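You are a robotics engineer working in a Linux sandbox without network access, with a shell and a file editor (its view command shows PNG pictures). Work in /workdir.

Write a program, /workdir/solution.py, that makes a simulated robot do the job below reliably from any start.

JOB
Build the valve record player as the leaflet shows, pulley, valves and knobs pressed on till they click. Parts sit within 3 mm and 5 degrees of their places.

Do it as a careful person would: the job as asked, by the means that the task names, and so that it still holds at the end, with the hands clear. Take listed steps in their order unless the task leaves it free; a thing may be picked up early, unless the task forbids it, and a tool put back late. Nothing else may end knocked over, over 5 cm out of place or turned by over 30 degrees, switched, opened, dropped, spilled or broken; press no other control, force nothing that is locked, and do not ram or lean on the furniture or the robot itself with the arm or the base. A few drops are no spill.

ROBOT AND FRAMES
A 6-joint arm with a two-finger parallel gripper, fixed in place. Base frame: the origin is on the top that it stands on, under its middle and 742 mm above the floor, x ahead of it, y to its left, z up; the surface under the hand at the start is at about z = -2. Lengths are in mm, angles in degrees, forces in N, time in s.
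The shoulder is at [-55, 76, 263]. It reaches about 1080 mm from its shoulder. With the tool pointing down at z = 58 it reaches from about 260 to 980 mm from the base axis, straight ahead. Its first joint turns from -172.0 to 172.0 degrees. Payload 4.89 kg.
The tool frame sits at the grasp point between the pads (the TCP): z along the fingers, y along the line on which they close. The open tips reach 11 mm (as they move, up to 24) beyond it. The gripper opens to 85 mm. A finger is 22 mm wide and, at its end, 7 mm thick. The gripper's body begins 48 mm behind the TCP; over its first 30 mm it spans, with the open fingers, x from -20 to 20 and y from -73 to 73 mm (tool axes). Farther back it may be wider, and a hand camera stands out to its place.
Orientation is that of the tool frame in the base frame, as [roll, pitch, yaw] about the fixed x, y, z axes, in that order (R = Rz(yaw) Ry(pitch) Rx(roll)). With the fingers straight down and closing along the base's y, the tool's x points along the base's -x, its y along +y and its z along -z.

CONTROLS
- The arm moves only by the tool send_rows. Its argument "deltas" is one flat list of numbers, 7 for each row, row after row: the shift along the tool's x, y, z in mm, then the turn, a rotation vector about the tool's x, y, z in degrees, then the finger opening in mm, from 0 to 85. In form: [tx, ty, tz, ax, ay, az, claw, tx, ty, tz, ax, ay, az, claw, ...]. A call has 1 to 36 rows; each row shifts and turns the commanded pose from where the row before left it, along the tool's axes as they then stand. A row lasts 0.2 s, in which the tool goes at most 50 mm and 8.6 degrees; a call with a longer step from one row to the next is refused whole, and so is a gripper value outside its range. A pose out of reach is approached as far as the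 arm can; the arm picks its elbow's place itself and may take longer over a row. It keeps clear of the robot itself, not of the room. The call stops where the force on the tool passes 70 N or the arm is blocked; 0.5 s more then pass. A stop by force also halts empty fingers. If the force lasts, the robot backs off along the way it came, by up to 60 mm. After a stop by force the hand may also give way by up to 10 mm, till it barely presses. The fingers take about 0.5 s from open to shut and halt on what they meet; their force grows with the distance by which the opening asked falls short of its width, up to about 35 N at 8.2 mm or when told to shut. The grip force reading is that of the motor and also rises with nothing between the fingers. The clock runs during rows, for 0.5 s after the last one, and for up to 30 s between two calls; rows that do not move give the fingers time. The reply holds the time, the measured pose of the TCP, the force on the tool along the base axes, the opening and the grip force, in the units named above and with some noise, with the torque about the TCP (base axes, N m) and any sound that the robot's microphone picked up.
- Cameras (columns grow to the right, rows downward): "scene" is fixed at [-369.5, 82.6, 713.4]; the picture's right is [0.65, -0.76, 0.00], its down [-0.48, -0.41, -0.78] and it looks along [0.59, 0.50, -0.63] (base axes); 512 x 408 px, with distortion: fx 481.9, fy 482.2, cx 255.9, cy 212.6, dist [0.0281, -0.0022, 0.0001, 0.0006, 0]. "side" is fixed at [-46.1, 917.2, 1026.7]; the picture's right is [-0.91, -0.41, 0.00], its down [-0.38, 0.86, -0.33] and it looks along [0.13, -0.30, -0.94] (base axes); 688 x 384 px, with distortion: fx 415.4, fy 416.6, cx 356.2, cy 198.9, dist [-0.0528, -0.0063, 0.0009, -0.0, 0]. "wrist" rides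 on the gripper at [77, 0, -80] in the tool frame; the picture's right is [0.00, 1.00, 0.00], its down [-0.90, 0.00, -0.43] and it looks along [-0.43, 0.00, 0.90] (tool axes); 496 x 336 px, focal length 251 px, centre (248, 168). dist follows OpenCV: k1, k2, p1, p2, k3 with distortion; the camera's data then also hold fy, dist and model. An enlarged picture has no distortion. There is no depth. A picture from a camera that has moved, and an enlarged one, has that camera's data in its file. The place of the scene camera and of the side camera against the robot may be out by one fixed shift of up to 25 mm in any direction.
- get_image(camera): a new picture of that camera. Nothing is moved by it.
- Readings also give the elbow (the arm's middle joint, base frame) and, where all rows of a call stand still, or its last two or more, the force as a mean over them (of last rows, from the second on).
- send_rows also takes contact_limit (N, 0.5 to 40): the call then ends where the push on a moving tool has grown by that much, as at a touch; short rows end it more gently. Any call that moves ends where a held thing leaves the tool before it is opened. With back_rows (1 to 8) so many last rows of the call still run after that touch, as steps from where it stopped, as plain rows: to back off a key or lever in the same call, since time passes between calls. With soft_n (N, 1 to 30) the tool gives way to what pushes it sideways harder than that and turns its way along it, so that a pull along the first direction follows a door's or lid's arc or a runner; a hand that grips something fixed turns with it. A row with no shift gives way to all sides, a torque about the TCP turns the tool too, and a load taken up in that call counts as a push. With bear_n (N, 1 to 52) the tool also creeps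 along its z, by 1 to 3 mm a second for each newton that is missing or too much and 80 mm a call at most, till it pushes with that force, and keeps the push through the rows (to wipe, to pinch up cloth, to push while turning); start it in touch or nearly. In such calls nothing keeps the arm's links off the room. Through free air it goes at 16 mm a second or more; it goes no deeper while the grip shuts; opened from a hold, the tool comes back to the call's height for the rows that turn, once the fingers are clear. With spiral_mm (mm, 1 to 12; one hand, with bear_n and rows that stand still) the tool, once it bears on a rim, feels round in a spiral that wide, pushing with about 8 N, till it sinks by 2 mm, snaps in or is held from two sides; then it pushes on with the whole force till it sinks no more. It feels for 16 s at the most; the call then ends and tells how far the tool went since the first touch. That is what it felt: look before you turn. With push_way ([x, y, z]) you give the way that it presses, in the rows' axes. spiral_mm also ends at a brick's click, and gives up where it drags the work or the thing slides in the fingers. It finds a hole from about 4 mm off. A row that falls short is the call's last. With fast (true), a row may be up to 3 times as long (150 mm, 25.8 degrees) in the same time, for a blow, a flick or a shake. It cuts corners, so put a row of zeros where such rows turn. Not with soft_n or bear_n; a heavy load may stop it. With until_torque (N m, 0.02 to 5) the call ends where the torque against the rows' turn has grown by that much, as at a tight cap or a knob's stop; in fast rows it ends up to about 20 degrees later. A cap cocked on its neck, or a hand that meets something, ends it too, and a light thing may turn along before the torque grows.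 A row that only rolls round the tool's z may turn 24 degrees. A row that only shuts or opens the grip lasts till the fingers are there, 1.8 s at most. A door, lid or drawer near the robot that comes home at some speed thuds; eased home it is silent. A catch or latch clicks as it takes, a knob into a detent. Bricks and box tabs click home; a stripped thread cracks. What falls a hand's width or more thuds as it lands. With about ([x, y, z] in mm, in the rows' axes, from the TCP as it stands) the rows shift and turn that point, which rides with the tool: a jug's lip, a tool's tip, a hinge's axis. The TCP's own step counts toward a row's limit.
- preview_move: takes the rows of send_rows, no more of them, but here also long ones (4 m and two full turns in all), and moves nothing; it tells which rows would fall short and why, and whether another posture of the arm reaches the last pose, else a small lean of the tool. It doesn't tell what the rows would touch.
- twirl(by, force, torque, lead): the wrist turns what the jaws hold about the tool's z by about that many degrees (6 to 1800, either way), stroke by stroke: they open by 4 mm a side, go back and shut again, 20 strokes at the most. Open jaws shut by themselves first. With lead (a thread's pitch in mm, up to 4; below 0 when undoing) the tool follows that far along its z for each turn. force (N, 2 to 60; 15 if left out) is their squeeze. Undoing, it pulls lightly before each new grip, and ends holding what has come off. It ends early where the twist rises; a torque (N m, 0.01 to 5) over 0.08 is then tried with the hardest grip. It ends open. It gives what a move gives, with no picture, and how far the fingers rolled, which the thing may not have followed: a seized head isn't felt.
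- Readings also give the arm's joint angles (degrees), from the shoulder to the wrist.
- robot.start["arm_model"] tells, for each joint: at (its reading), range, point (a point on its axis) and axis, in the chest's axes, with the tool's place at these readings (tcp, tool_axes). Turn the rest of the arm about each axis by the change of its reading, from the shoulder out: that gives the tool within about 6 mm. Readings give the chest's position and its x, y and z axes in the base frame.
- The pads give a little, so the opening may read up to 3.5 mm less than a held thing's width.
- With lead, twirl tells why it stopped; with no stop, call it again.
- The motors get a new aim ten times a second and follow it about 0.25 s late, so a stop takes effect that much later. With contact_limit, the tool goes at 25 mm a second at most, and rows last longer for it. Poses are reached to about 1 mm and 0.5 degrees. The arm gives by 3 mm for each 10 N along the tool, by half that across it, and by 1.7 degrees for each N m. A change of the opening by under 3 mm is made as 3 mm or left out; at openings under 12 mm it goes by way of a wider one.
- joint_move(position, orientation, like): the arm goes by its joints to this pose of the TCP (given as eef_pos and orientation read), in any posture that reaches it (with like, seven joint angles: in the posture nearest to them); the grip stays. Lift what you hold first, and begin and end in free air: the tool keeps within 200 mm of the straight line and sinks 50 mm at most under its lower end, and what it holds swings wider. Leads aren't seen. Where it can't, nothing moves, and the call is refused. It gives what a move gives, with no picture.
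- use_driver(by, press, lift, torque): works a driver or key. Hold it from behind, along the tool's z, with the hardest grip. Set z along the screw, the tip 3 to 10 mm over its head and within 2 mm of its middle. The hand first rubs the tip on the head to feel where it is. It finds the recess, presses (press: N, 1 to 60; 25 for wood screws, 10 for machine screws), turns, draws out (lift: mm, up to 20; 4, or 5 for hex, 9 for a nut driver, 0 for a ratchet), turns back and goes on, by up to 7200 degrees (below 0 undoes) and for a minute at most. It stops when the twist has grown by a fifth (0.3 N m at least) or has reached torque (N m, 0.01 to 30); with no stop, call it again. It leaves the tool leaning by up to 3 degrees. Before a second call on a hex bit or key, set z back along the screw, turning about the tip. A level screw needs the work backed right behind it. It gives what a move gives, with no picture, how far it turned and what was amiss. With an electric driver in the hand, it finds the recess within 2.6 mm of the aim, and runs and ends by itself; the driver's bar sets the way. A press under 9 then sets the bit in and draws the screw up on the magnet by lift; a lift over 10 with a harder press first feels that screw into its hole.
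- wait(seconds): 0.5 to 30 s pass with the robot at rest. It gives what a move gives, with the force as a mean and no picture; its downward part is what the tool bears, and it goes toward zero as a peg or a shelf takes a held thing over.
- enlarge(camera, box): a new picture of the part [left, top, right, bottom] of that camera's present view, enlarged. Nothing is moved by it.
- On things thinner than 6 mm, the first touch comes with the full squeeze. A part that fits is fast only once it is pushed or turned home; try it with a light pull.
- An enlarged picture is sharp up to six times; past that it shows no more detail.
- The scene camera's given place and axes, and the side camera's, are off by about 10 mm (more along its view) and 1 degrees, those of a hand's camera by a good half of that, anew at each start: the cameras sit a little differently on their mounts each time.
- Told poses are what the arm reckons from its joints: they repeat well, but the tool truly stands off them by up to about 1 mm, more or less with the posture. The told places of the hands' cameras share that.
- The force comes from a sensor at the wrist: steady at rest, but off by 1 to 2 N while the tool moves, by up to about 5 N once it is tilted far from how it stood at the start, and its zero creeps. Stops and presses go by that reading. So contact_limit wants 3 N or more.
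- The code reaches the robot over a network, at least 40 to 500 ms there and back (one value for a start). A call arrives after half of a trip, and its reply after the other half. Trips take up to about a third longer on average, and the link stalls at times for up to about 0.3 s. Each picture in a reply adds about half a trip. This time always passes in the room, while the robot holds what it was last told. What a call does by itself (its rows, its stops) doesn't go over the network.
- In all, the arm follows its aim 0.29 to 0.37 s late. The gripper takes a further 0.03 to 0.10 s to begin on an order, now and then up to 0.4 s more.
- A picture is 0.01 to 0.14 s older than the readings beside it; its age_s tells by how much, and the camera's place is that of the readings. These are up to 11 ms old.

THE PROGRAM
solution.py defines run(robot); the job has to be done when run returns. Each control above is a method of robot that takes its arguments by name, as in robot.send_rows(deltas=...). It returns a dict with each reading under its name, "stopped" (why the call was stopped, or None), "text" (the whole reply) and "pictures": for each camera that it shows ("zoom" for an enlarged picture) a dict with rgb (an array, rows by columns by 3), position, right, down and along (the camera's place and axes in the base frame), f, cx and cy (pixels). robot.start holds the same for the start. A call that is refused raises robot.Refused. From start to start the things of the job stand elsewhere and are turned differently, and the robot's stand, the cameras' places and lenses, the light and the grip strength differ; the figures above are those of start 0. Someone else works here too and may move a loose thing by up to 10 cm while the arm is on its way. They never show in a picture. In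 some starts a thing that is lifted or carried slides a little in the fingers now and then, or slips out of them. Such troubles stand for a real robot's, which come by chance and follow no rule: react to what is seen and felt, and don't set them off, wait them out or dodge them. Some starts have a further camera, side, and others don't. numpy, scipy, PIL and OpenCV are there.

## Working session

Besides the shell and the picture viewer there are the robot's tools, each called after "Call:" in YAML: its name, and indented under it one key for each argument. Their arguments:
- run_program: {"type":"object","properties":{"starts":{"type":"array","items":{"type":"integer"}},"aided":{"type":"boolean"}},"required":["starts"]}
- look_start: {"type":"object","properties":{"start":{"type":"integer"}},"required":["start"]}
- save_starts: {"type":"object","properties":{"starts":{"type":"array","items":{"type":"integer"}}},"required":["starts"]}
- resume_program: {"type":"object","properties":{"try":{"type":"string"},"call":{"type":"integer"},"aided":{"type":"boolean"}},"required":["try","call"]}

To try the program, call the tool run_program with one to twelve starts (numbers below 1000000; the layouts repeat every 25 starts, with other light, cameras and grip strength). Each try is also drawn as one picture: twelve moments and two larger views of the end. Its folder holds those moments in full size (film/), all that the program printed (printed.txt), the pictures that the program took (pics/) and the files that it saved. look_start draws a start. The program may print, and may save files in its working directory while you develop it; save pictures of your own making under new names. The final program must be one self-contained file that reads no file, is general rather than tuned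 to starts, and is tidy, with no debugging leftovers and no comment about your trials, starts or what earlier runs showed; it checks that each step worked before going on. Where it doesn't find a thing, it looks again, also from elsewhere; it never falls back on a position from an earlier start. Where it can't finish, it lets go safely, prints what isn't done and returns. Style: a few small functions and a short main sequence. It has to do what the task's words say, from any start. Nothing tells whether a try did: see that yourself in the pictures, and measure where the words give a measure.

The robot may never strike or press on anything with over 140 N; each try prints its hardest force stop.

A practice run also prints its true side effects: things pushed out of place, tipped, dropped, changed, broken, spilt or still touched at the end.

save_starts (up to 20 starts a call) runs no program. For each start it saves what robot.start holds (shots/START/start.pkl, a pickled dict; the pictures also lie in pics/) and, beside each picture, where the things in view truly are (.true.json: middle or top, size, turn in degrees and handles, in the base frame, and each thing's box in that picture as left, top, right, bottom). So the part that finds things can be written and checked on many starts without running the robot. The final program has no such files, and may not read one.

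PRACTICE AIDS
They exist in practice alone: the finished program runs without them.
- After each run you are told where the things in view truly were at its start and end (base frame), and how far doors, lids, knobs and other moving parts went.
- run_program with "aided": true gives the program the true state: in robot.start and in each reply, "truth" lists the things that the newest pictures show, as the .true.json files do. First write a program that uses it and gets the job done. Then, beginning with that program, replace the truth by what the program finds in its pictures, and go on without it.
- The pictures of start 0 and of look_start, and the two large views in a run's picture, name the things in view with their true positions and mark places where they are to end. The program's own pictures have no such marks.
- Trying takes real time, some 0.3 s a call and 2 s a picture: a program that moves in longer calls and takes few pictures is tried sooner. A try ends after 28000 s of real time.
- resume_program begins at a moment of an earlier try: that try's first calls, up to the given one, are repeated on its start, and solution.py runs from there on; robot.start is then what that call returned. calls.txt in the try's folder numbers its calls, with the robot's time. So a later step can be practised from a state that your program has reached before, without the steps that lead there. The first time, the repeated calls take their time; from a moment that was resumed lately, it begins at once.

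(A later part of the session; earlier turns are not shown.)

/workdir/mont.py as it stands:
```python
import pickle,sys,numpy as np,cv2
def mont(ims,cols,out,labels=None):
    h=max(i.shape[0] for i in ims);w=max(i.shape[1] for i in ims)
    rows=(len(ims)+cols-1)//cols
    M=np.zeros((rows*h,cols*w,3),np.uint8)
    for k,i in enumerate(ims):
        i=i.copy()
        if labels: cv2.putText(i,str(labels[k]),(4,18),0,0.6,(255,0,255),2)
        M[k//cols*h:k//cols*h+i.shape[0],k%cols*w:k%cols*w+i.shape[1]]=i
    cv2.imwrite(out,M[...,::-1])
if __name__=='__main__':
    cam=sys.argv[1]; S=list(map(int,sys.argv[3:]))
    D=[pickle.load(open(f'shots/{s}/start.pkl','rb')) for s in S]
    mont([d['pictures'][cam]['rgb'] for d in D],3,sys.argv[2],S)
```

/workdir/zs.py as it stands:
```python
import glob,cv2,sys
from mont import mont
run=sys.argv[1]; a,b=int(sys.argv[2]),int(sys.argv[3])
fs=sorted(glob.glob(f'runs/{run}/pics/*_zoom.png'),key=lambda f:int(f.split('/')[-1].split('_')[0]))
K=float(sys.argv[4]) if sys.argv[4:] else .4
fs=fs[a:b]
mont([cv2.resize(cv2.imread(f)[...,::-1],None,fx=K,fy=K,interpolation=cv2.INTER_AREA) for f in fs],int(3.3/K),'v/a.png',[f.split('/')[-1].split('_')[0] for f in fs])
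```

View /workdir/v/a.png

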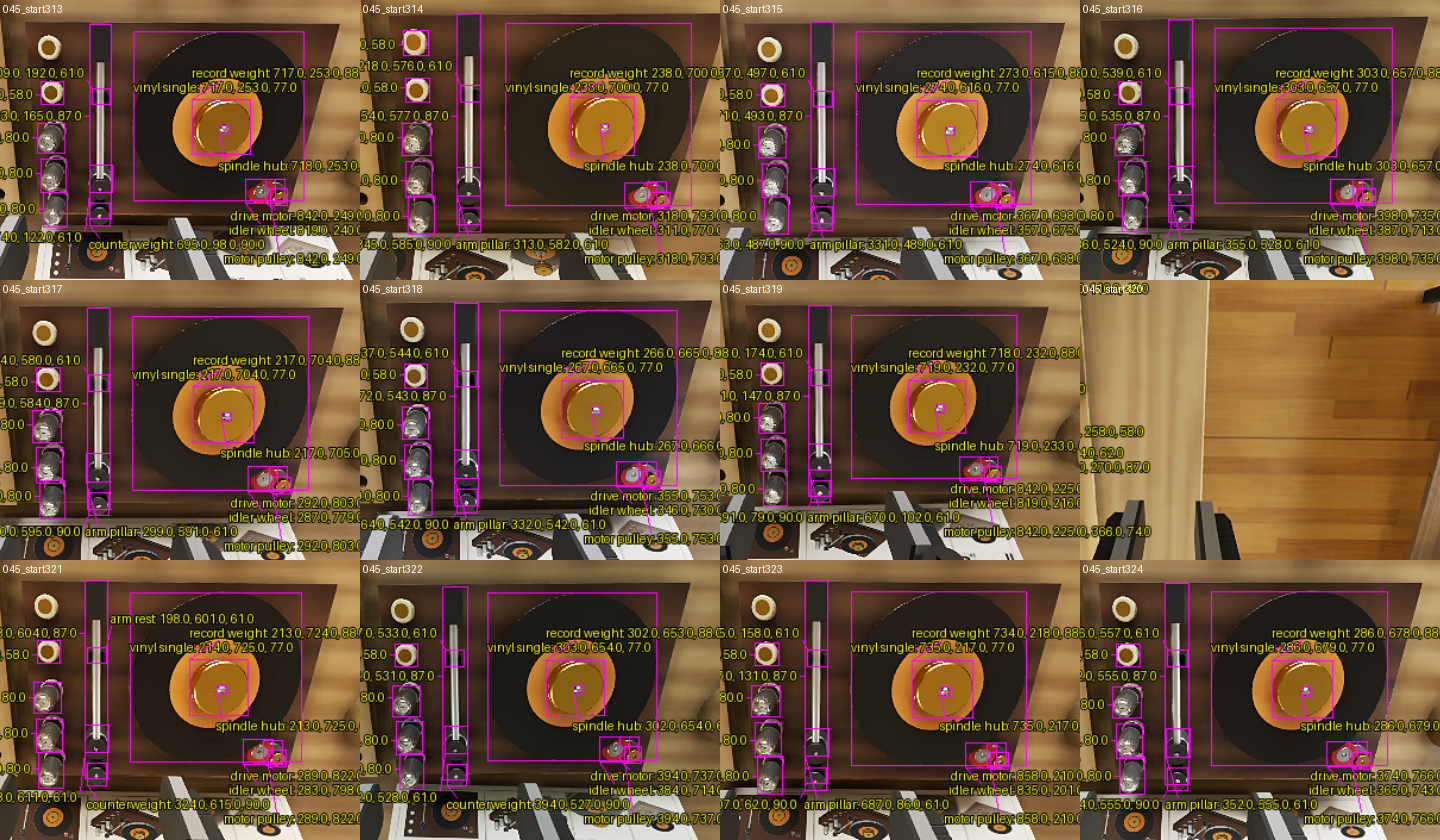

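View /workdir/runs/045_start320/film.png

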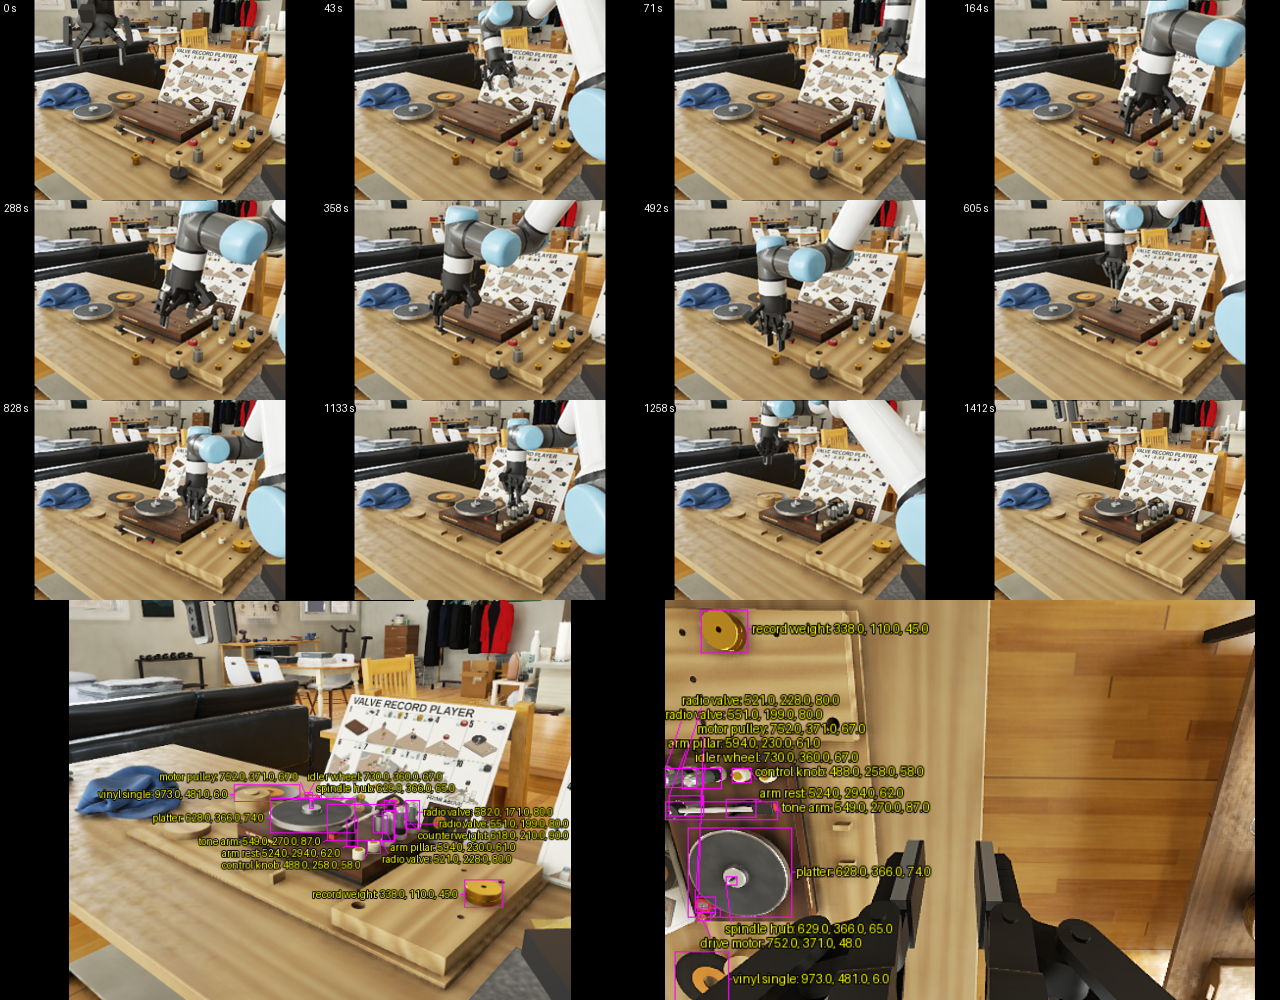

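```bash
cd /workdir && cat src/b_kit.py src/f_bench.py src/j_record.py src/z_main.py
```

```text
# ---------------------------------------------------------------- the kit
# Its frame: origin under the plinth's main bore, x towards the tray, y towards the leaflet.

OAK, WALNUT, ORANGE, BLACK, SLATE = (150, 110, 62), (85, 48, 34), (215, 135, 50), (32, 28, 26), (72, 68, 66)


def ring(radius, *at):
    return Lathe((radius, 0), at=shift(at))


MAIN_AT, MOTOR_AT, STUD_AT, PILLAR_AT, REST_AT = (0, 0), (-88.4, 86.1), (-65.7, 77.9), (121.6, 67.3), (121.6, -27.7)
SOCKETS_AT = [(173.6, y) for y in (98.4, 56.4, 14.4)]
SHAFTS_AT = [(173.6, y) for y in (-29.6, -71.6)]

PLINTH = Box((-120.5, 199.5), (-97.5, 122.5), (0, 47))
POSTS = [Lathe((5, 0), (5, 14), (2.5, 14), (2.5, 25), (1.5, 26), at=shift(*STUD_AT, 47)),
         *(Lathe((12.6, 0), (12.6, 9), (4.2, 10), at=shift(*at, 47)) for at in SOCKETS_AT),
         *(Lathe((7, 0), (7, 2.8), (3, 2.8), (3, 13.5), (1.9, 14.6), at=shift(*at, 47)) for at in SHAFTS_AT)]
FITTINGS = POSTS + [ring(10.25, *MAIN_AT, 47), ring(14.3, *MOTOR_AT, 47), ring(8.2, *PILLAR_AT, 47),
                    ring(4.2, *REST_AT, 47)]
SLOTS = [ring(10.9, 255, -177.4, 35), ring(8.9, 255, 102.6, 35), ring(4.9, 385, -107.4, 35), ring(4.9, 320, 102.6, 35),
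         *(ring(4.9, x, 32.6, 35) for x in (255, 320, 385))]
GROUND = [Box((-900, 900), (-900, 900), (-60, -2)), Box((-353, 430), (-223, 146.3), (-2, 7)),
          Box((228.3, 415.6), (-209, 134.7), (0, 35))]
STANDS = [Lathe((45, 7), (45, 15), (30, 15), (30, 47), (17.6, 47), (17.6, 51), (15.5, 53), at=shift(-245.2, 56, 0)),
          Lathe((50, 7), (50, 23), at=shift(-245, -131.7, 0)),
          Box((-36, -5), (-182, -152), (7, 19)), Box((65, 75), (-182, -152), (7, 26))]
LEAFLETS = [Box((-155, 264), (0, 150), (0, 305), at=shift(0, 174, -2) @ turn(-30 * X)),
            Box((390, 820), (0, 150), (0, 310), at=shift(0, 148, -2) @ turn(-29 * X))]
FIXTURES, DECK = GROUND + STANDS + LEAFLETS, [PLINTH] + POSTS


@dataclass(eq=False)
class Part:
    name: str
    solids: list
    holds: list             # stretches of its axis that the fingers may take: from, to, width
    home: np.ndarray        # its pose as packed
    seat: np.ndarray        # its pose in the finished player
    depth: float            # the way from meeting its seat to being home
    carrier: object = None  # the part that it sits on
    clicks: bool = False
    period: int = 15        # turned about its axis by a multiple of this, it sits as well
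    reversible: bool = False

    @cached_property
    def points(self):
        return skin(*self.solids)

    @cached_property
    def middle(self):
        return (self.points.min(0) + self.points.max(0)).round() / 2

    @cached_property
    def size(self):
        return norm(self.points - self.middle, axis=1).max()


MOTOR = Part("drive motor", [Lathe((13, 0), (14, 1), (14, 32.7), (13, 33.7), (5, 33.7), (5, 37.7), (2, 37.7), (2, 48),
                                   (1, 49))],
             [(0, 33, 28)], shift(320, -177.4, 35), shift(*MOTOR_AT, 23), 24)
BEARING = Part("main bearing", [Lathe((4.3, 0), (9, 0), (10, 1), (10, 22), (14, 22), (14, 29.3), (13.3, 30), (4.3, 30))],
               [(22, 29.5, 28), (0, 22, 20)], shift(255, -177.4, 13), shift(*MAIN_AT, 25), 22)
PULLEY = Part("motor pulley", [Lathe((2.2, 0), (7.6, 0), (8, 0.4), (8, 11.6), (7.6, 12), (2.2, 12))],
              [(0, 11.5, 16)], shift(385, -177.4, 35), shift(*MOTOR_AT, 61), 11, MOTOR, clicks=True, reversible=True)
HUB = Part("spindle hub", [Lathe((2.7, 0), (4, 1.3), (4, 26), (25, 26), (25, 34.3), (24.3, 35), (3.6, 35), (3.6, 69.5),
                                 (2.1, 71))],
           [(35, 69.5, 7), (26, 34.5, 50), (0, 26, 8)], shift(385, -107.4, 9), shift(*MAIN_AT, 29), 26, BEARING)
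IDLER = Part("idler wheel", [Lathe((2.7, 0), (14, 0), (15, 1), (15, 11), (14, 12), (8.8, 12), (2.7, 12))],
             [(0, 11.5, 30)], shift(255, -107.4, 35), shift(*STUD_AT, 61), 12, reversible=True)
PLATTER = Part("platter", [Lathe((84, 0), (85, 1), (85, 10.6), (80.7, 12.6), (19, 12.6), (19, 19.6), (17.5, 21),
                                 (3.85, 21))],
               [(11.8, 19.6, 38)], shift(-245, -131.7, 23), shift(*MAIN_AT, 64), 36, HUB)
VALVES = [Part("radio valve", [Lathe((3, 0), (4, 1), (4, 8), (11, 8), (11, 21.2), (10.4, 21.2), (10.4, 53)),
                               Ball(10.4, shift(0, 0, 51.7))],
               [(8, 21.2, 22), (22, 52, 21)], shift(x, 32.6, 27), shift(*at, 49), 8, clicks=True)
          for x, at in zip((255, 320, 385), SOCKETS_AT)]
KNOBS = [Part("control knob", [Lathe((3.2, 0), (11, 0), (11, 13.7), (9.5, 16), (7.1, 16))],
              [(0, 13.5, 22)], shift(x, -37.4, 35), shift(*at, 50), 12, clicks=True)
         for x, at in zip((255, 320), SHAFTS_AT)]
PILLAR = Part("arm pillar", [Lathe((6.5, 0), (8, 1.5), (8, 20), (13, 20), (13, 49), (12, 50), (3, 50), (3, 65.8),
                                   (1.8, 67))],
              [(20, 49, 26)], shift(255, 102.6, 15), shift(*PILLAR_AT, 27), 20)
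REST = Part("arm rest", [Lathe((3, 0), (4, 1), (4, 18), (7, 18), (7, 50)), Box((-9, 9), (-5, 5), (50, 54.3)),
                         Box((-9, -7), (-5, 5), (54.3, 64.5)), Box((7, 9), (-5, 5), (54.3, 64.5))],
            [(50, 64.5, 18), (18, 50, 14)], shift(320, 102.6, 17), shift(*REST_AT, 29), 18, period=180)
TUBE = Lathe((3.5, 11), (3.5, 136), at=shift(0, 0, 10.4) @ turn(90 * Y))
TONE_ARM = Part("tone arm", [Lathe((4.4, 0), (12, 0), (12, 18), (3, 18)), TUBE, Box((-40, -11), (-5.6, 5.6), (0, 6.5)),
                             Lathe((2.3, 6.5), (2.3, 19), at=shift(-31.7, 0, 0)),
                             Box((128, 160), (-8.6, 8.6), (10.2, 14)), Box((142, 158), (-6, 6), (2, 10.2))],
                [(0, 17, 24)], shift(-20.3, -167.3, 19), shift(*PILLAR_AT, 77) @ turn(-90 * Z), 17, PILLAR, period=360)
COUNTERWEIGHT = Part("counterweight", [Lathe((2.7, 0), (10.3, 0), (11, 0.7), (11, 12.3), (10.3, 13), (2.7, 13))],
                     [(0, 12.5, 22)], shift(385, 102.6, 35), TONE_ARM.seat @ shift(-32, 0, 6), 13, TONE_ARM,
                     reversible=True)
RECORD = Part("record", [Lathe((19.3, 0), (87.5, 0), (87.5, 2), (46, 2), (19.3, 2))],
              [], shift(-245.2, 56, 47), shift(*MAIN_AT, 76.3), 8, PLATTER)
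WEIGHT = Part("record weight", [Lathe((20, 0), (25.2, 0), (26, 0.8), (26, 19.1), (24.9, 20), (4, 20))],
              [(0, 19, 52)], shift(385, -37.4, 35), shift(*MAIN_AT, 78.3), 15, PLATTER)
PARTS = [MOTOR, BEARING, PULLEY, HUB, IDLER, PLATTER, *VALVES, *KNOBS, REST, PILLAR, TONE_ARM, COUNTERWEIGHT,
         RECORD, WEIGHT]


# ---------------------------------------------------------------- the bench

class Bench:
    """What is known of the work place, and moves that keep clear of it."""

    FLOOR = 100  # no loose part stands higher than this

    def __init__(self, robot):
        self.arm = Arm(robot)
        self.kit = None
        self.drift = np.eye(4)  # how far the plinth has been nudged from its place in the kit
        self.poses = {}         # where each part was last seen
        self.load = None        # the held part and its pose in the tool frame
        self.clicked = set()    # the parts that have been pressed home
        self.failures = []      # the hand's poses when a step went wrong

    @property
    def front(self):
        return heading(-self.kit[:3, 1])

    @property
    def plinth(self):
        return self.kit @ self.drift

    def bodies(self, without=None):
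        parts = [body for part, pose in self.poses.items() if part is not without for body in posed(part.solids, pose)]
        return posed(FIXTURES, self.kit) + posed(DECK, self.plinth) + parts

    def seat(self, part):
        """Where a part belongs; it follows the part that carries it."""
        carrier = part.carrier
        seat = self.plinth @ part.seat
        if carrier is None or not self.is_seated(carrier):
            return seat
        return shift((place(self.poses[carrier] @ inv(carrier.seat) @ part.seat) - place(seat)) * [1, 1, 0]) @ seat

    def is_seated(self, part, slack=2):
        if part not in self.poses:
            return False
        off = inv(self.seat(part)) @ self.poses[part]
        yaw = wrap(heading(off[:3, 0]) * 360 / part.period) * part.period / 360
        return norm(place(off)) < slack and tilt(off) < 2 * slack and (part.period < 180 or abs(yaw) < 3)

    def route(self, goal, headroom=0, reserve=3):
        """Poses that take the hand up, across and down to the goal, clear of everything, or None."""
        arm, bodies = self.arm, self.bodies()
        points = hand_skin(arm.opening)
        if self.load:
            points = np.r_[points, carry(self.load[1], skin(*self.load[0].solids))]
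        twist = wrap(lean_and_side(goal)[1] - lean_and_side(arm.pose)[1])
        for spin in (spin for spin in (0, -1, 1) if abs(twist + 360 * spin) < 400):
            for floor in self.kit[2, 3] + self.FLOOR + headroom + np.array([0, 25, 60, 120, 200]):
                up, over = (raised(end, max(floor - carry(end, points)[:, 2].min(), 0)) for end in (arm.pose, goal))
                if all(gaps(bodies, carry(pose, points)).min() > 8 for pose in between(up, over, 20, spin)):
                    path = between(arm.pose, up, 20) + [up] + between(up, over, 30 if self.load else 45, spin)
                    path += [over] + between(over, goal, 20) + [goal]
                    if arm.can_follow(path, bodies, reserve):
                        return path
                    break
        return None

    def travel(self, goal):
        path = self.route(goal)
        if path is None:
            raise Trouble("the hand has no way there")
        if not self.arm.follow(path):
            raise Trouble("the hand was stopped, or lost what it held")

    def look(self, point, size, side=0, slant=5, distance=220, aside=0):
        """A view of the point, from the given side (counted from the front) or the nearest one possible."""
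        for farther, lower, other in product((0, 70), (0, 15, 30), (0, 45, 90, -45, 135, 180)):
            pose = self.arm.facing(point, self.front + side + other, slant + lower, distance + farther, aside)
            if hand_is_clear(pose, self.arm.opening, self.bodies(), 12) and (path := self.route(pose, reserve=12)):
                if self.arm.follow(path):
                    return self.arm.picture(point, size)
        raise Trouble("there is no place to look from")


# Point in the kit frame, size, side, slant, distance and angle off the camera's axis.
SURVEY = [((150, 40, 50), 90, 0, 5, 300, 0), ((150, 40, 50), 70, -50, 10, 210, 0), ((150, 40, 50), 60, 0, 42, 230, 0),
          ((150, 40, 50), 65, 0, 13, 240, 32), ((150, 40, 50), 65, 0, 13, 240, -32), ((150, 40, 50), 65, 70, -10, 210, 0),
          ((150, 40, 50), 65, 90, 42, 230, 0), ((150, 40, 50), 65, 160, 10, 230, 0), ((-55, 55, 50), 75, 40, 20, 210, 0)]


def glimpse_kit(bench):
    """Finds the kit roughly, first with the fixed cameras, then from above."""
    arm = bench.arm
    fixed = [spot_kit(View(picture)) for name, picture in arm.robot.start["pictures"].items() if name != "wrist"]
    for (bench.kit, _), side in product(sorted(fixed, key=lambda found: -found[1]), (0, 60)):
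        kit, score = spot_kit(bench.look(carry(bench.kit, (-20, -50, 45)), 999, side, 0, 400))
        say("kit", score)  # DBG
        if score > 0.45:
            return kit
    raise Trouble("the kit is not to be seen")


def sighting(view, pose):
    """Points on the plinth's fittings, with the pixels where a fit to this view has them."""
    points, pixels, _ = view.outline(posed(FITTINGS, pose))
    return view, carry(inv(pose), points[::8]), pixels[::8]


def adjust(bench, sightings):
    """Sets the kit's pose and the camera's mount so that all views agree on the plinth's fittings."""
    def misses(x):
        for view, *_ in sightings:
            view.pose = view.told @ nudge(np.eye(4), x[:6])
        kit = nudge(bench.kit, np.r_[x[6:9], 0, 0, x[9]])
        off = [(view.pixels(carry(kit, points)) - seen) / np.sqrt(len(seen)) for view, points, seen in sightings]
        return np.r_[np.concatenate(off).ravel(), x[:3] / 20, x[3:6] / 3]

    x = least_squares(misses, np.zeros(10)).x
    say("adjust", x, norm(misses(x)[:-6]) / np.sqrt(len(sightings)))  # DBG
    misses(x)
    bench.arm.mount, bench.kit = nudge(np.eye(4), x[:6]), nudge(bench.kit, np.r_[x[6:9], 0, 0, x[9]])


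def match_fittings(bench, view, point, rough):
    """The kit's pose from one view of the fittings round a point, and the share of their edges."""
    yaws, heights, radius = (np.arange(-9, 10, 1.5), range(-18, 19, 6), 32) if rough else ([0], (-4, 0, 4), 12)
    guesses = [raised(bench.kit, height) @ shift(point) @ turn(yaw * Z) @ inv(shift(point))
               for yaw, height in product(yaws, heights)]
    return match(FITTINGS, guesses, [view], radius, (9, 9, 5, 0.5, 0.5, 2))


def find_kit(bench):
    """Measures the kit's pose, and with it how the camera sits on the hand."""
    bench.kit, sightings = glimpse_kit(bench), []
    for point, *stance in 2 * SURVEY:
        if len(sightings) < len(SURVEY):
            view = bench.look(carry(bench.kit, point), *stance)
            pose, share = match_fittings(bench, view, point, rough=len(sightings) < 3)
            show("survey", view, FITTINGS, pose, share)  # DBG
            if share > 0.65:
                sightings.append(sighting(view, pose))
                adjust(bench, sightings)
    if len(sightings) < 6:
        raise Trouble("the plinth is not to be made out")
    for _ in range(2):
        adjust(bench, [sighting(view, refine(FITTINGS, bench.kit, [view], (0.5, 0.5, 0.1, 0.02, 0.02, 0.3))[0])
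                       for view, *_ in sightings])
    keep("calibration", bench.kit, bench.arm.mount)  # DBG


def follow_plinth(bench):
    """The plinth stands loose. If it has been nudged, its pose and the poses of the parts on it are corrected."""
    aboard = [part for part in PARTS if bench.is_seated(part)]
    solids = [PLINTH] + FITTINGS + [moved(solid, part.seat) for part in aboard for solid in part.solids]
    views = [bench.look(carry(bench.plinth, (x, 12, 47)), 100, 90, 5, 290) for x in (140, -60)]
    guesses = [bench.plinth @ turn(yaw * Z) for yaw in np.arange(-6, 6.1, 0.5)]
    pose, share = match(solids, guesses, views, 16, (4, 4, 0.01, 1e-3, 1e-3, 2), posed(GROUND, bench.kit), tries=3)
    say("   plinth", place(inv(bench.plinth) @ pose), turn_of(pose @ inv(bench.plinth)), share, norm(carry(pose - bench.plinth, skin(PLINTH)), axis=1).max())  # DBG
    for view in views: show("plinth", view, solids, pose, share)  # DBG
    if share > 0.35 and norm(carry(pose - bench.plinth, skin(*POSTS)), axis=1).max() > 1.2:
        bench.poses |= {part: pose @ inv(bench.plinth) @ bench.poses[part] for part in aboard}
        bench.drift = inv(bench.kit) @ pose


# ---------------------------------------------------------------- the record
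# It is too wide for the fingers, so they pinch its rim by the faces, with the hand almost level.

def pinch(skew, lean=0):
    """The tool's pose at the rim's +x side; skew turns the hand in the record's plane, lean lifts the wrist."""
    return shift(87.5, 0, 1) @ turn(skew * Z) @ turn(-(90 + lean) * Y) @ shift(0, 0, 14 - tip_reach(2)) @ turn(-90 * Z)


def tipped(pose, pivot, angle):
    """The record with its +x side lifted, resting on an edge at x = -pivot."""
    return pose @ shift(-pivot, 0, 0) @ turn(-angle * Y) @ shift(pivot, 0, 0)


def face_up(pose):
    return shift(place(pose)) @ turn(swing(Z, pose[:3, 2]))


@contextmanager
def wrist_turned_over(bench):
    """Puts the wrist into the posture that keeps it above a level hand, and back afterwards."""
    arm = bench.arm
    bench.travel(bench.kit @ shift(120, -100, 330) @ pointing_down(-90))
    upright = arm.joints
    arm.bend(np.r_[upright[:4], upright[4] - 100, -90, -90])
    level = arm.pose
    try:
        yield
    finally:
        if bench.load:
            let_go(bench)
        bench.travel(level)
        arm.bend(upright)


def choose_pinch(bench):
    """The squarest pinch that the hand has room for: the tool's pose and its skew."""
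    record, bodies, others = face_up(bench.poses[RECORD]), bench.bodies(), bench.bodies(without=RECORD)
    ways = sorted(product(range(-15, 46, 15), range(0, 20, 2)), key=lambda way: abs(way[0]) / 5 + way[1])
    for (skew, lean), side in product(ways, sorted(range(-75, 120, 3), key=abs)):
        goal = tipped(record @ turn((bench.front + 26 + side - skew) * Z), 30, lean / 2.6) @ pinch(skew, lean)
        way_down = (raised(goal @ shift(0, 0, -30), height) for height in (0, 20, 50))
        if carry(goal, hand_skin(32))[:, 2].min() > bench.kit[2, 3] and hand_is_clear(goal, 32, others, 0):
            if all(hand_is_clear(tool, 32, bodies, 0) for tool in way_down) and bench.route(goal, reserve=15):
                say("record", skew, lean, side)  # DBG
                return goal, skew
    raise Trouble("the record lies where the hand cannot take it")


def take_record(bench):
    """Slides one finger under the rim; as the hand shuts, that finger tips the record up a little."""
    arm = bench.arm
    arm.grip(32)
    goal, skew = choose_pinch(bench)
    bench.travel(raised(goal @ shift(0, 0, -30), 15))
    arm.jump(goal @ shift(0, 0, -30))
    if not arm.move(goal, 5, contact_limit=8):
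        raise Trouble("something keeps the fingers from the record")
    arm.grip(0)
    if arm.opening < 1:
        raise Trouble("the fingers missed the record")
    bench.load = RECORD, shift(0, 0, 3) @ inv(pinch(skew))  # the closing fingers push it away a little
    del bench.poses[RECORD]


def put_record(bench):
    """Lowers the hole over the platter's boss, far side first, and slips the lower finger out."""
    arm = bench.arm
    goals = [tipped(bench.seat(RECORD) @ turn((side - 55) * Z), 82, angle) @ inv(bench.load[1])
             for angle, side in product((4.2, 4.7, 5.2, 6), sorted(range(-60, 35, 5), key=abs))]
    goal = next((goal for goal in goals if hand_is_clear(goal, 2, bench.bodies(), 0) and bench.route(goal)), None)
    if goal is None:
        raise Trouble("the hand has no room by the platter")
    say("  record put", [g is goal for g in goals].index(True), wrap(heading(-goal[:3, 2]) - bench.front))  # DBG
    bench.travel(raised(goal, 35))
    snap(arm)  # DBG
    arm.jump(raised(goal, 6))
    arm.move(raised(arm.aimed, -6), 2)
    arm.grip(6)
    bench.poses[RECORD], bench.load = bench.seat(RECORD), None
    arm.move(arm.aimed @ shift(0, 0, -35), 3)


def spread(lean, depth):
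    """The tool's pose with the fingertips that far through the record's hole."""
    return pointing_down(0, lean) @ shift(0, 0, depth + abs(lean) / 5 - tip_reach(18))


def choose_spread(bench):
    """The squarest way into the record's hole that the hand has room for: the tool's pose and its lean."""
    for lean, depth, side in product((0, 8, -8, 16, -16, 24, -24), (3, 0), sorted(range(-150, 181, 30), key=abs)):
        goal = face_up(bench.poses[RECORD]) @ turn((bench.front + side) * Z) @ spread(lean, depth)
        if hand_is_clear(goal, 18, bench.bodies(without=RECORD), -1.5) and bench.route(goal, reserve=12):
            say("record spread", lean, depth, side)  # DBG
            return goal, lean
    return None


def carry_record_by_hole(bench, goal, lean):
    """Spreads the fingertips in the hole of a fallen record, and sets them down on the platter's boss."""
    arm = bench.arm
    boss = shift(carry(bench.poses[PLATTER], (21 + abs(lean) / 2.6) * Z)) @ turn(bench.front * Z) @ spread(lean, 0)
    arm.grip(0)
    bench.travel(goal @ shift(0, 0, -25))
    arm.jump(goal @ shift(0, 0, -16))
    arm.move(arm.aimed @ shift(0, 0, 16.5), 1.5, contact_limit=4)
    arm.grip(28)
    bench.load = RECORD, inv(arm.pose) @ face_up(bench.poses.pop(RECORD))
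    snap(arm)  # DBG
    bench.travel(raised(boss, 30))
    see_load(bench)
    arm.jump(raised(boss, 5))
    arm.move(raised(arm.aimed, -4.5), 1, contact_limit=4)
    arm.grip(13)
    bench.poses[RECORD], bench.load = bench.seat(RECORD), None
    arm.move(raised(arm.aimed, 100))
    arm.grip(85)


def slide_record(bench):
    """Draws a record that lies on top of the boss to the middle, with two fingertips on its label."""
    arm, label = bench.arm, carry(bench.poses[RECORD], 2 * Z)
    way = (place(bench.seat(RECORD)) - label) * [1, 1, 0]
    side = bench.front + wrap(2 * (heading(way) - bench.front - 30)) / 2 + 30
    start = shift(label) @ pointing_down(side) @ shift(0, 0, -tip_reach(50))
    arm.grip(50)
    bench.travel(raised(start, 12))
    arm.jump(raised(start, 4))
    arm.move(raised(start, -5), 1, contact_limit=5)
    arm.move(shift(way + unit(way)) @ raised(arm.aimed, -1), 0.7, contact_limit=20)
    arm.move(raised(arm.aimed, 30))
    bench.poses[RECORD] = bench.seat(RECORD)


# ---------------------------------------------------------------- the job

def is_on_its_catch(bench, part):
    return part.clicks and bench.is_seated(part, 6.5)


def is_done(bench, part):
    return is_on_its_catch(bench, part) and part in bench.clicked if part.clicks else bench.is_seated(part)


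def lay_out(bench, part):
    plan = plan_laying_out(bench, part)
    take(bench, part, plan)
    put(bench, plan)


def advance(bench, part):
    """Takes a part as far towards sitting in its place as one grip allows."""
    if not is_on_its_catch(bench, part):
        plan = plan_seating(bench, part) or plan_laying_out(bench, part)
        take(bench, part, plan)
        if part is PLATTER:  # it is heavy, so it goes between the record and the tone arm, not over them
            bench.travel(shift(carry(bench.kit, (-150, -110, 100)) - place(plan.target)) @ plan.target @ plan.grasp)
        put(bench, plan)
    if is_on_its_catch(bench, part) and part not in bench.clicked:
        press(bench, part)
    if part in VALVES and part in bench.clicked:
        straighten(bench, part)


def advance_record(bench, part):
    if bench.is_seated(part, 21):
        slide_record(bench)
    elif not confirm(bench, part, bench.look(place(bench.poses[part]), 95, 60, 20, 300)):
        raise Trouble("the record has been moved")
    elif way_in := choose_spread(bench):
        carry_record_by_hole(bench, *way_in)
    else:
        with wrist_turned_over(bench):
            take_record(bench)
            put_record(bench)


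def square_rest(bench):
    """The tone arm may drag its rest round; if so, the fingers turn the rest back by its cheeks."""
    arm, seat = bench.arm, bench.seat(REST)
    guesses = [seat @ turn(yaw * Z) for yaw in range(-24, 25, 3)]
    for _ in range(4):
        view = bench.look(carry(seat, 55 * Z), 22, 0, 10, 200)
        bench.poses[REST], _ = match(REST.solids[1:], guesses, [view], 2, (*STANDING[:5], 30), bench.bodies(without=REST))
        show("rest", view, REST.solids, bench.poses[REST], _); say("REST yaw", heading((inv(seat) @ bench.poses[REST])[:3, 0]), "true", *[wrap(t["yaw"] - heading(seat[:3, 0])) for t in _STATE["truth"] if t["name"] == "arm rest"])  # DBG
        if bench.is_seated(REST):
            return
        cheeks = bench.poses[REST] @ shift(0, 0, 53 + tip_reach(18)) @ pointing_down(-90)
        arm.grip(30)
        bench.travel(raised(cheeks, 20))
        arm.jump(cheeks)
        arm.grip(14)
        arm.move(arm.aimed @ turn(turn_of(inv(seat) @ bench.poses[REST]) * Z))
        arm.grip(26)
    raise Trouble("the arm rest is askew")


def attempt(bench, part, step):
    """Tries a step, then sees where the part is."""
    say("STEP", part.name)  # DBG
    try:
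        step(bench, part)
        if confirm(bench, part, close_up(bench, part, bench.poses[part])) and is_done(bench, part):
            return
    except (Trouble, bench.arm.robot.Refused) as trouble:
        print(f"Setback with the {part.name}: {trouble}.")
        say("TROUBLE", trouble)  # DBG
        bench.failures.append(bench.arm.pose)
        let_go(bench)
    say("SEARCH", part.name)  # DBG
    last_pose = bench.poses.pop(part)
    with suppress(Trouble):
        follow_plinth(bench)
    search(bench, part, last_pose)


def gets_boxed_in(bench, part):
    """Whether a stray part could not be taken straight to its place when its turn has come."""
    later = copy(bench)
    later.poses = bench.poses | {other: bench.plinth @ other.seat for other in PARTS[:PARTS.index(part)]}
    return norm(place(bench.poses[part] - bench.kit @ part.home)) > 10 and not plan_seating(later, part)


def build(bench):
    find_kit(bench)
    take_stock(bench)
    for part, _ in product(PARTS, range(2)):
        if gets_boxed_in(bench, part):
            attempt(bench, part, lay_out)
    for part, tries in product(PARTS, range(13)):
        if not is_done(bench, part):
            if tries == 12:
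                raise Trouble(f"the {part.name} will not go home")
            attempt(bench, part, advance_record if part is RECORD else advance)
    square_rest(bench)


def run(robot):
    bench = Bench(robot)
    try:
        build(bench)
        print("The record player is built.")
    except (Trouble, robot.Refused) as trouble:
        print(f"Stopped: {trouble}. Not done: {', '.join(p.name for p in PARTS if not is_done(bench, p))}.")
        with suppress(Trouble, robot.Refused):
            let_go(bench)
    bench.arm.move(raised(bench.arm.aimed, 100))
```

```bash
cd /workdir && grep -n "" runs/045_start320/calls.txt | tail -110 | cut -c1-200 | head -75; python3 zs.py 045_start320 -34 999 .33
```

```text
1008:1008 1134.6 s send_rows
1009:1009 1136.0 s send_rows
1010:1010 1137.4 s send_rows
1011:1011 1137.6 s enlarge
1012:1012 1138.0 s preview_move
1013:1013 1141.6 s send_rows
1014:1014 1141.8 s enlarge
1015:1015 1142.3 s preview_move
1016:1016 1145.9 s send_rows
1017:1017 1147.6 s joint_move
1018:1018 1149.3 s joint_move
1019:1019 1151.0 s joint_move
1020:1020 1152.7 s joint_move
1021:1021 1154.4 s joint_move
1022:1022 1155.7 s send_rows
1023:1023 1158.1 s preview_move
1024:1024 1158.3 s preview_move
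1025:1025 1162.9 s send_rows
1026:1026 1163.9 s joint_move
1027:1027 1166.1 s send_rows
1028:1028 1167.9 s send_rows
1029:1029 1168.1 s preview_move
1030:1030 1168.3 s preview_move
1031:1031 1170.0 s send_rows
1032:1032 1171.4 s send_rows
1033:1033 1172.8 s send_rows
1034:1034 1173.0 s preview_move
1035:1035 1177.0 s send_rows
1036:1036 1178.7 s joint_move
1037:1037 1180.4 s joint_move
1038:1038 1182.2 s joint_move
1039:1039 1183.9 s joint_move
1040:1040 1185.6 s joint_move
1041:1041 1187.0 s send_rows
1042:1042 1188.6 s send_rows
1043:1043 1188.8 s preview_move
1044:1044 1193.0 s send_rows
1045:1045 1193.2 s enlarge
1046:1046 1193.5 s preview_move
1047:1047 1196.3 s send_rows
1048:1048 1196.5 s enlarge
1049:1049 1221.1 s preview_move
1050:1050 1224.5 s send_rows
1051:1051 1224.7 s enlarge
1052:1052 1225.0 s preview_move
1053:1053 1227.8 s send_rows
1054:1054 1228.0 s enlarge
1055:1055 1257.7 s preview_move
1056:1056 1260.5 s send_rows
1057:1057 1260.6 s enlarge
1058:1058 1264.9 s preview_move
1059:1059 1267.1 s send_rows
1060:1060 1267.2 s enlarge
1061:1061 1267.5 s preview_move
1062:1062 1270.6 s send_rows
1063:1063 1270.7 s enlarge
1064:1064 1299.2 s preview_move
1065:1065 1302.0 s send_rows
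1066:1066 1302.2 s enlarge
1067:1067 1306.1 s preview_move
1068:1068 1310.3 s send_rows
1069:1069 1310.5 s enlarge
1070:1070 1314.0 s preview_move
1071:1071 1317.2 s send_rows
1072:1072 1317.4 s enlarge
1073:1073 1321.0 s preview_move
1074:1074 1324.0 s send_rows
1075:1075 1324.2 s enlarge
1076:1076 1326.3 s preview_move
1077:1077 1329.7 s send_rows
1078:1078 1329.9 s enlarge
1079:1079 1332.9 s preview_move
1080:1080 1337.1 s send_rows
1081:1081 1337.3 s enlarge
1082:1082 1338.4 s preview_move
```

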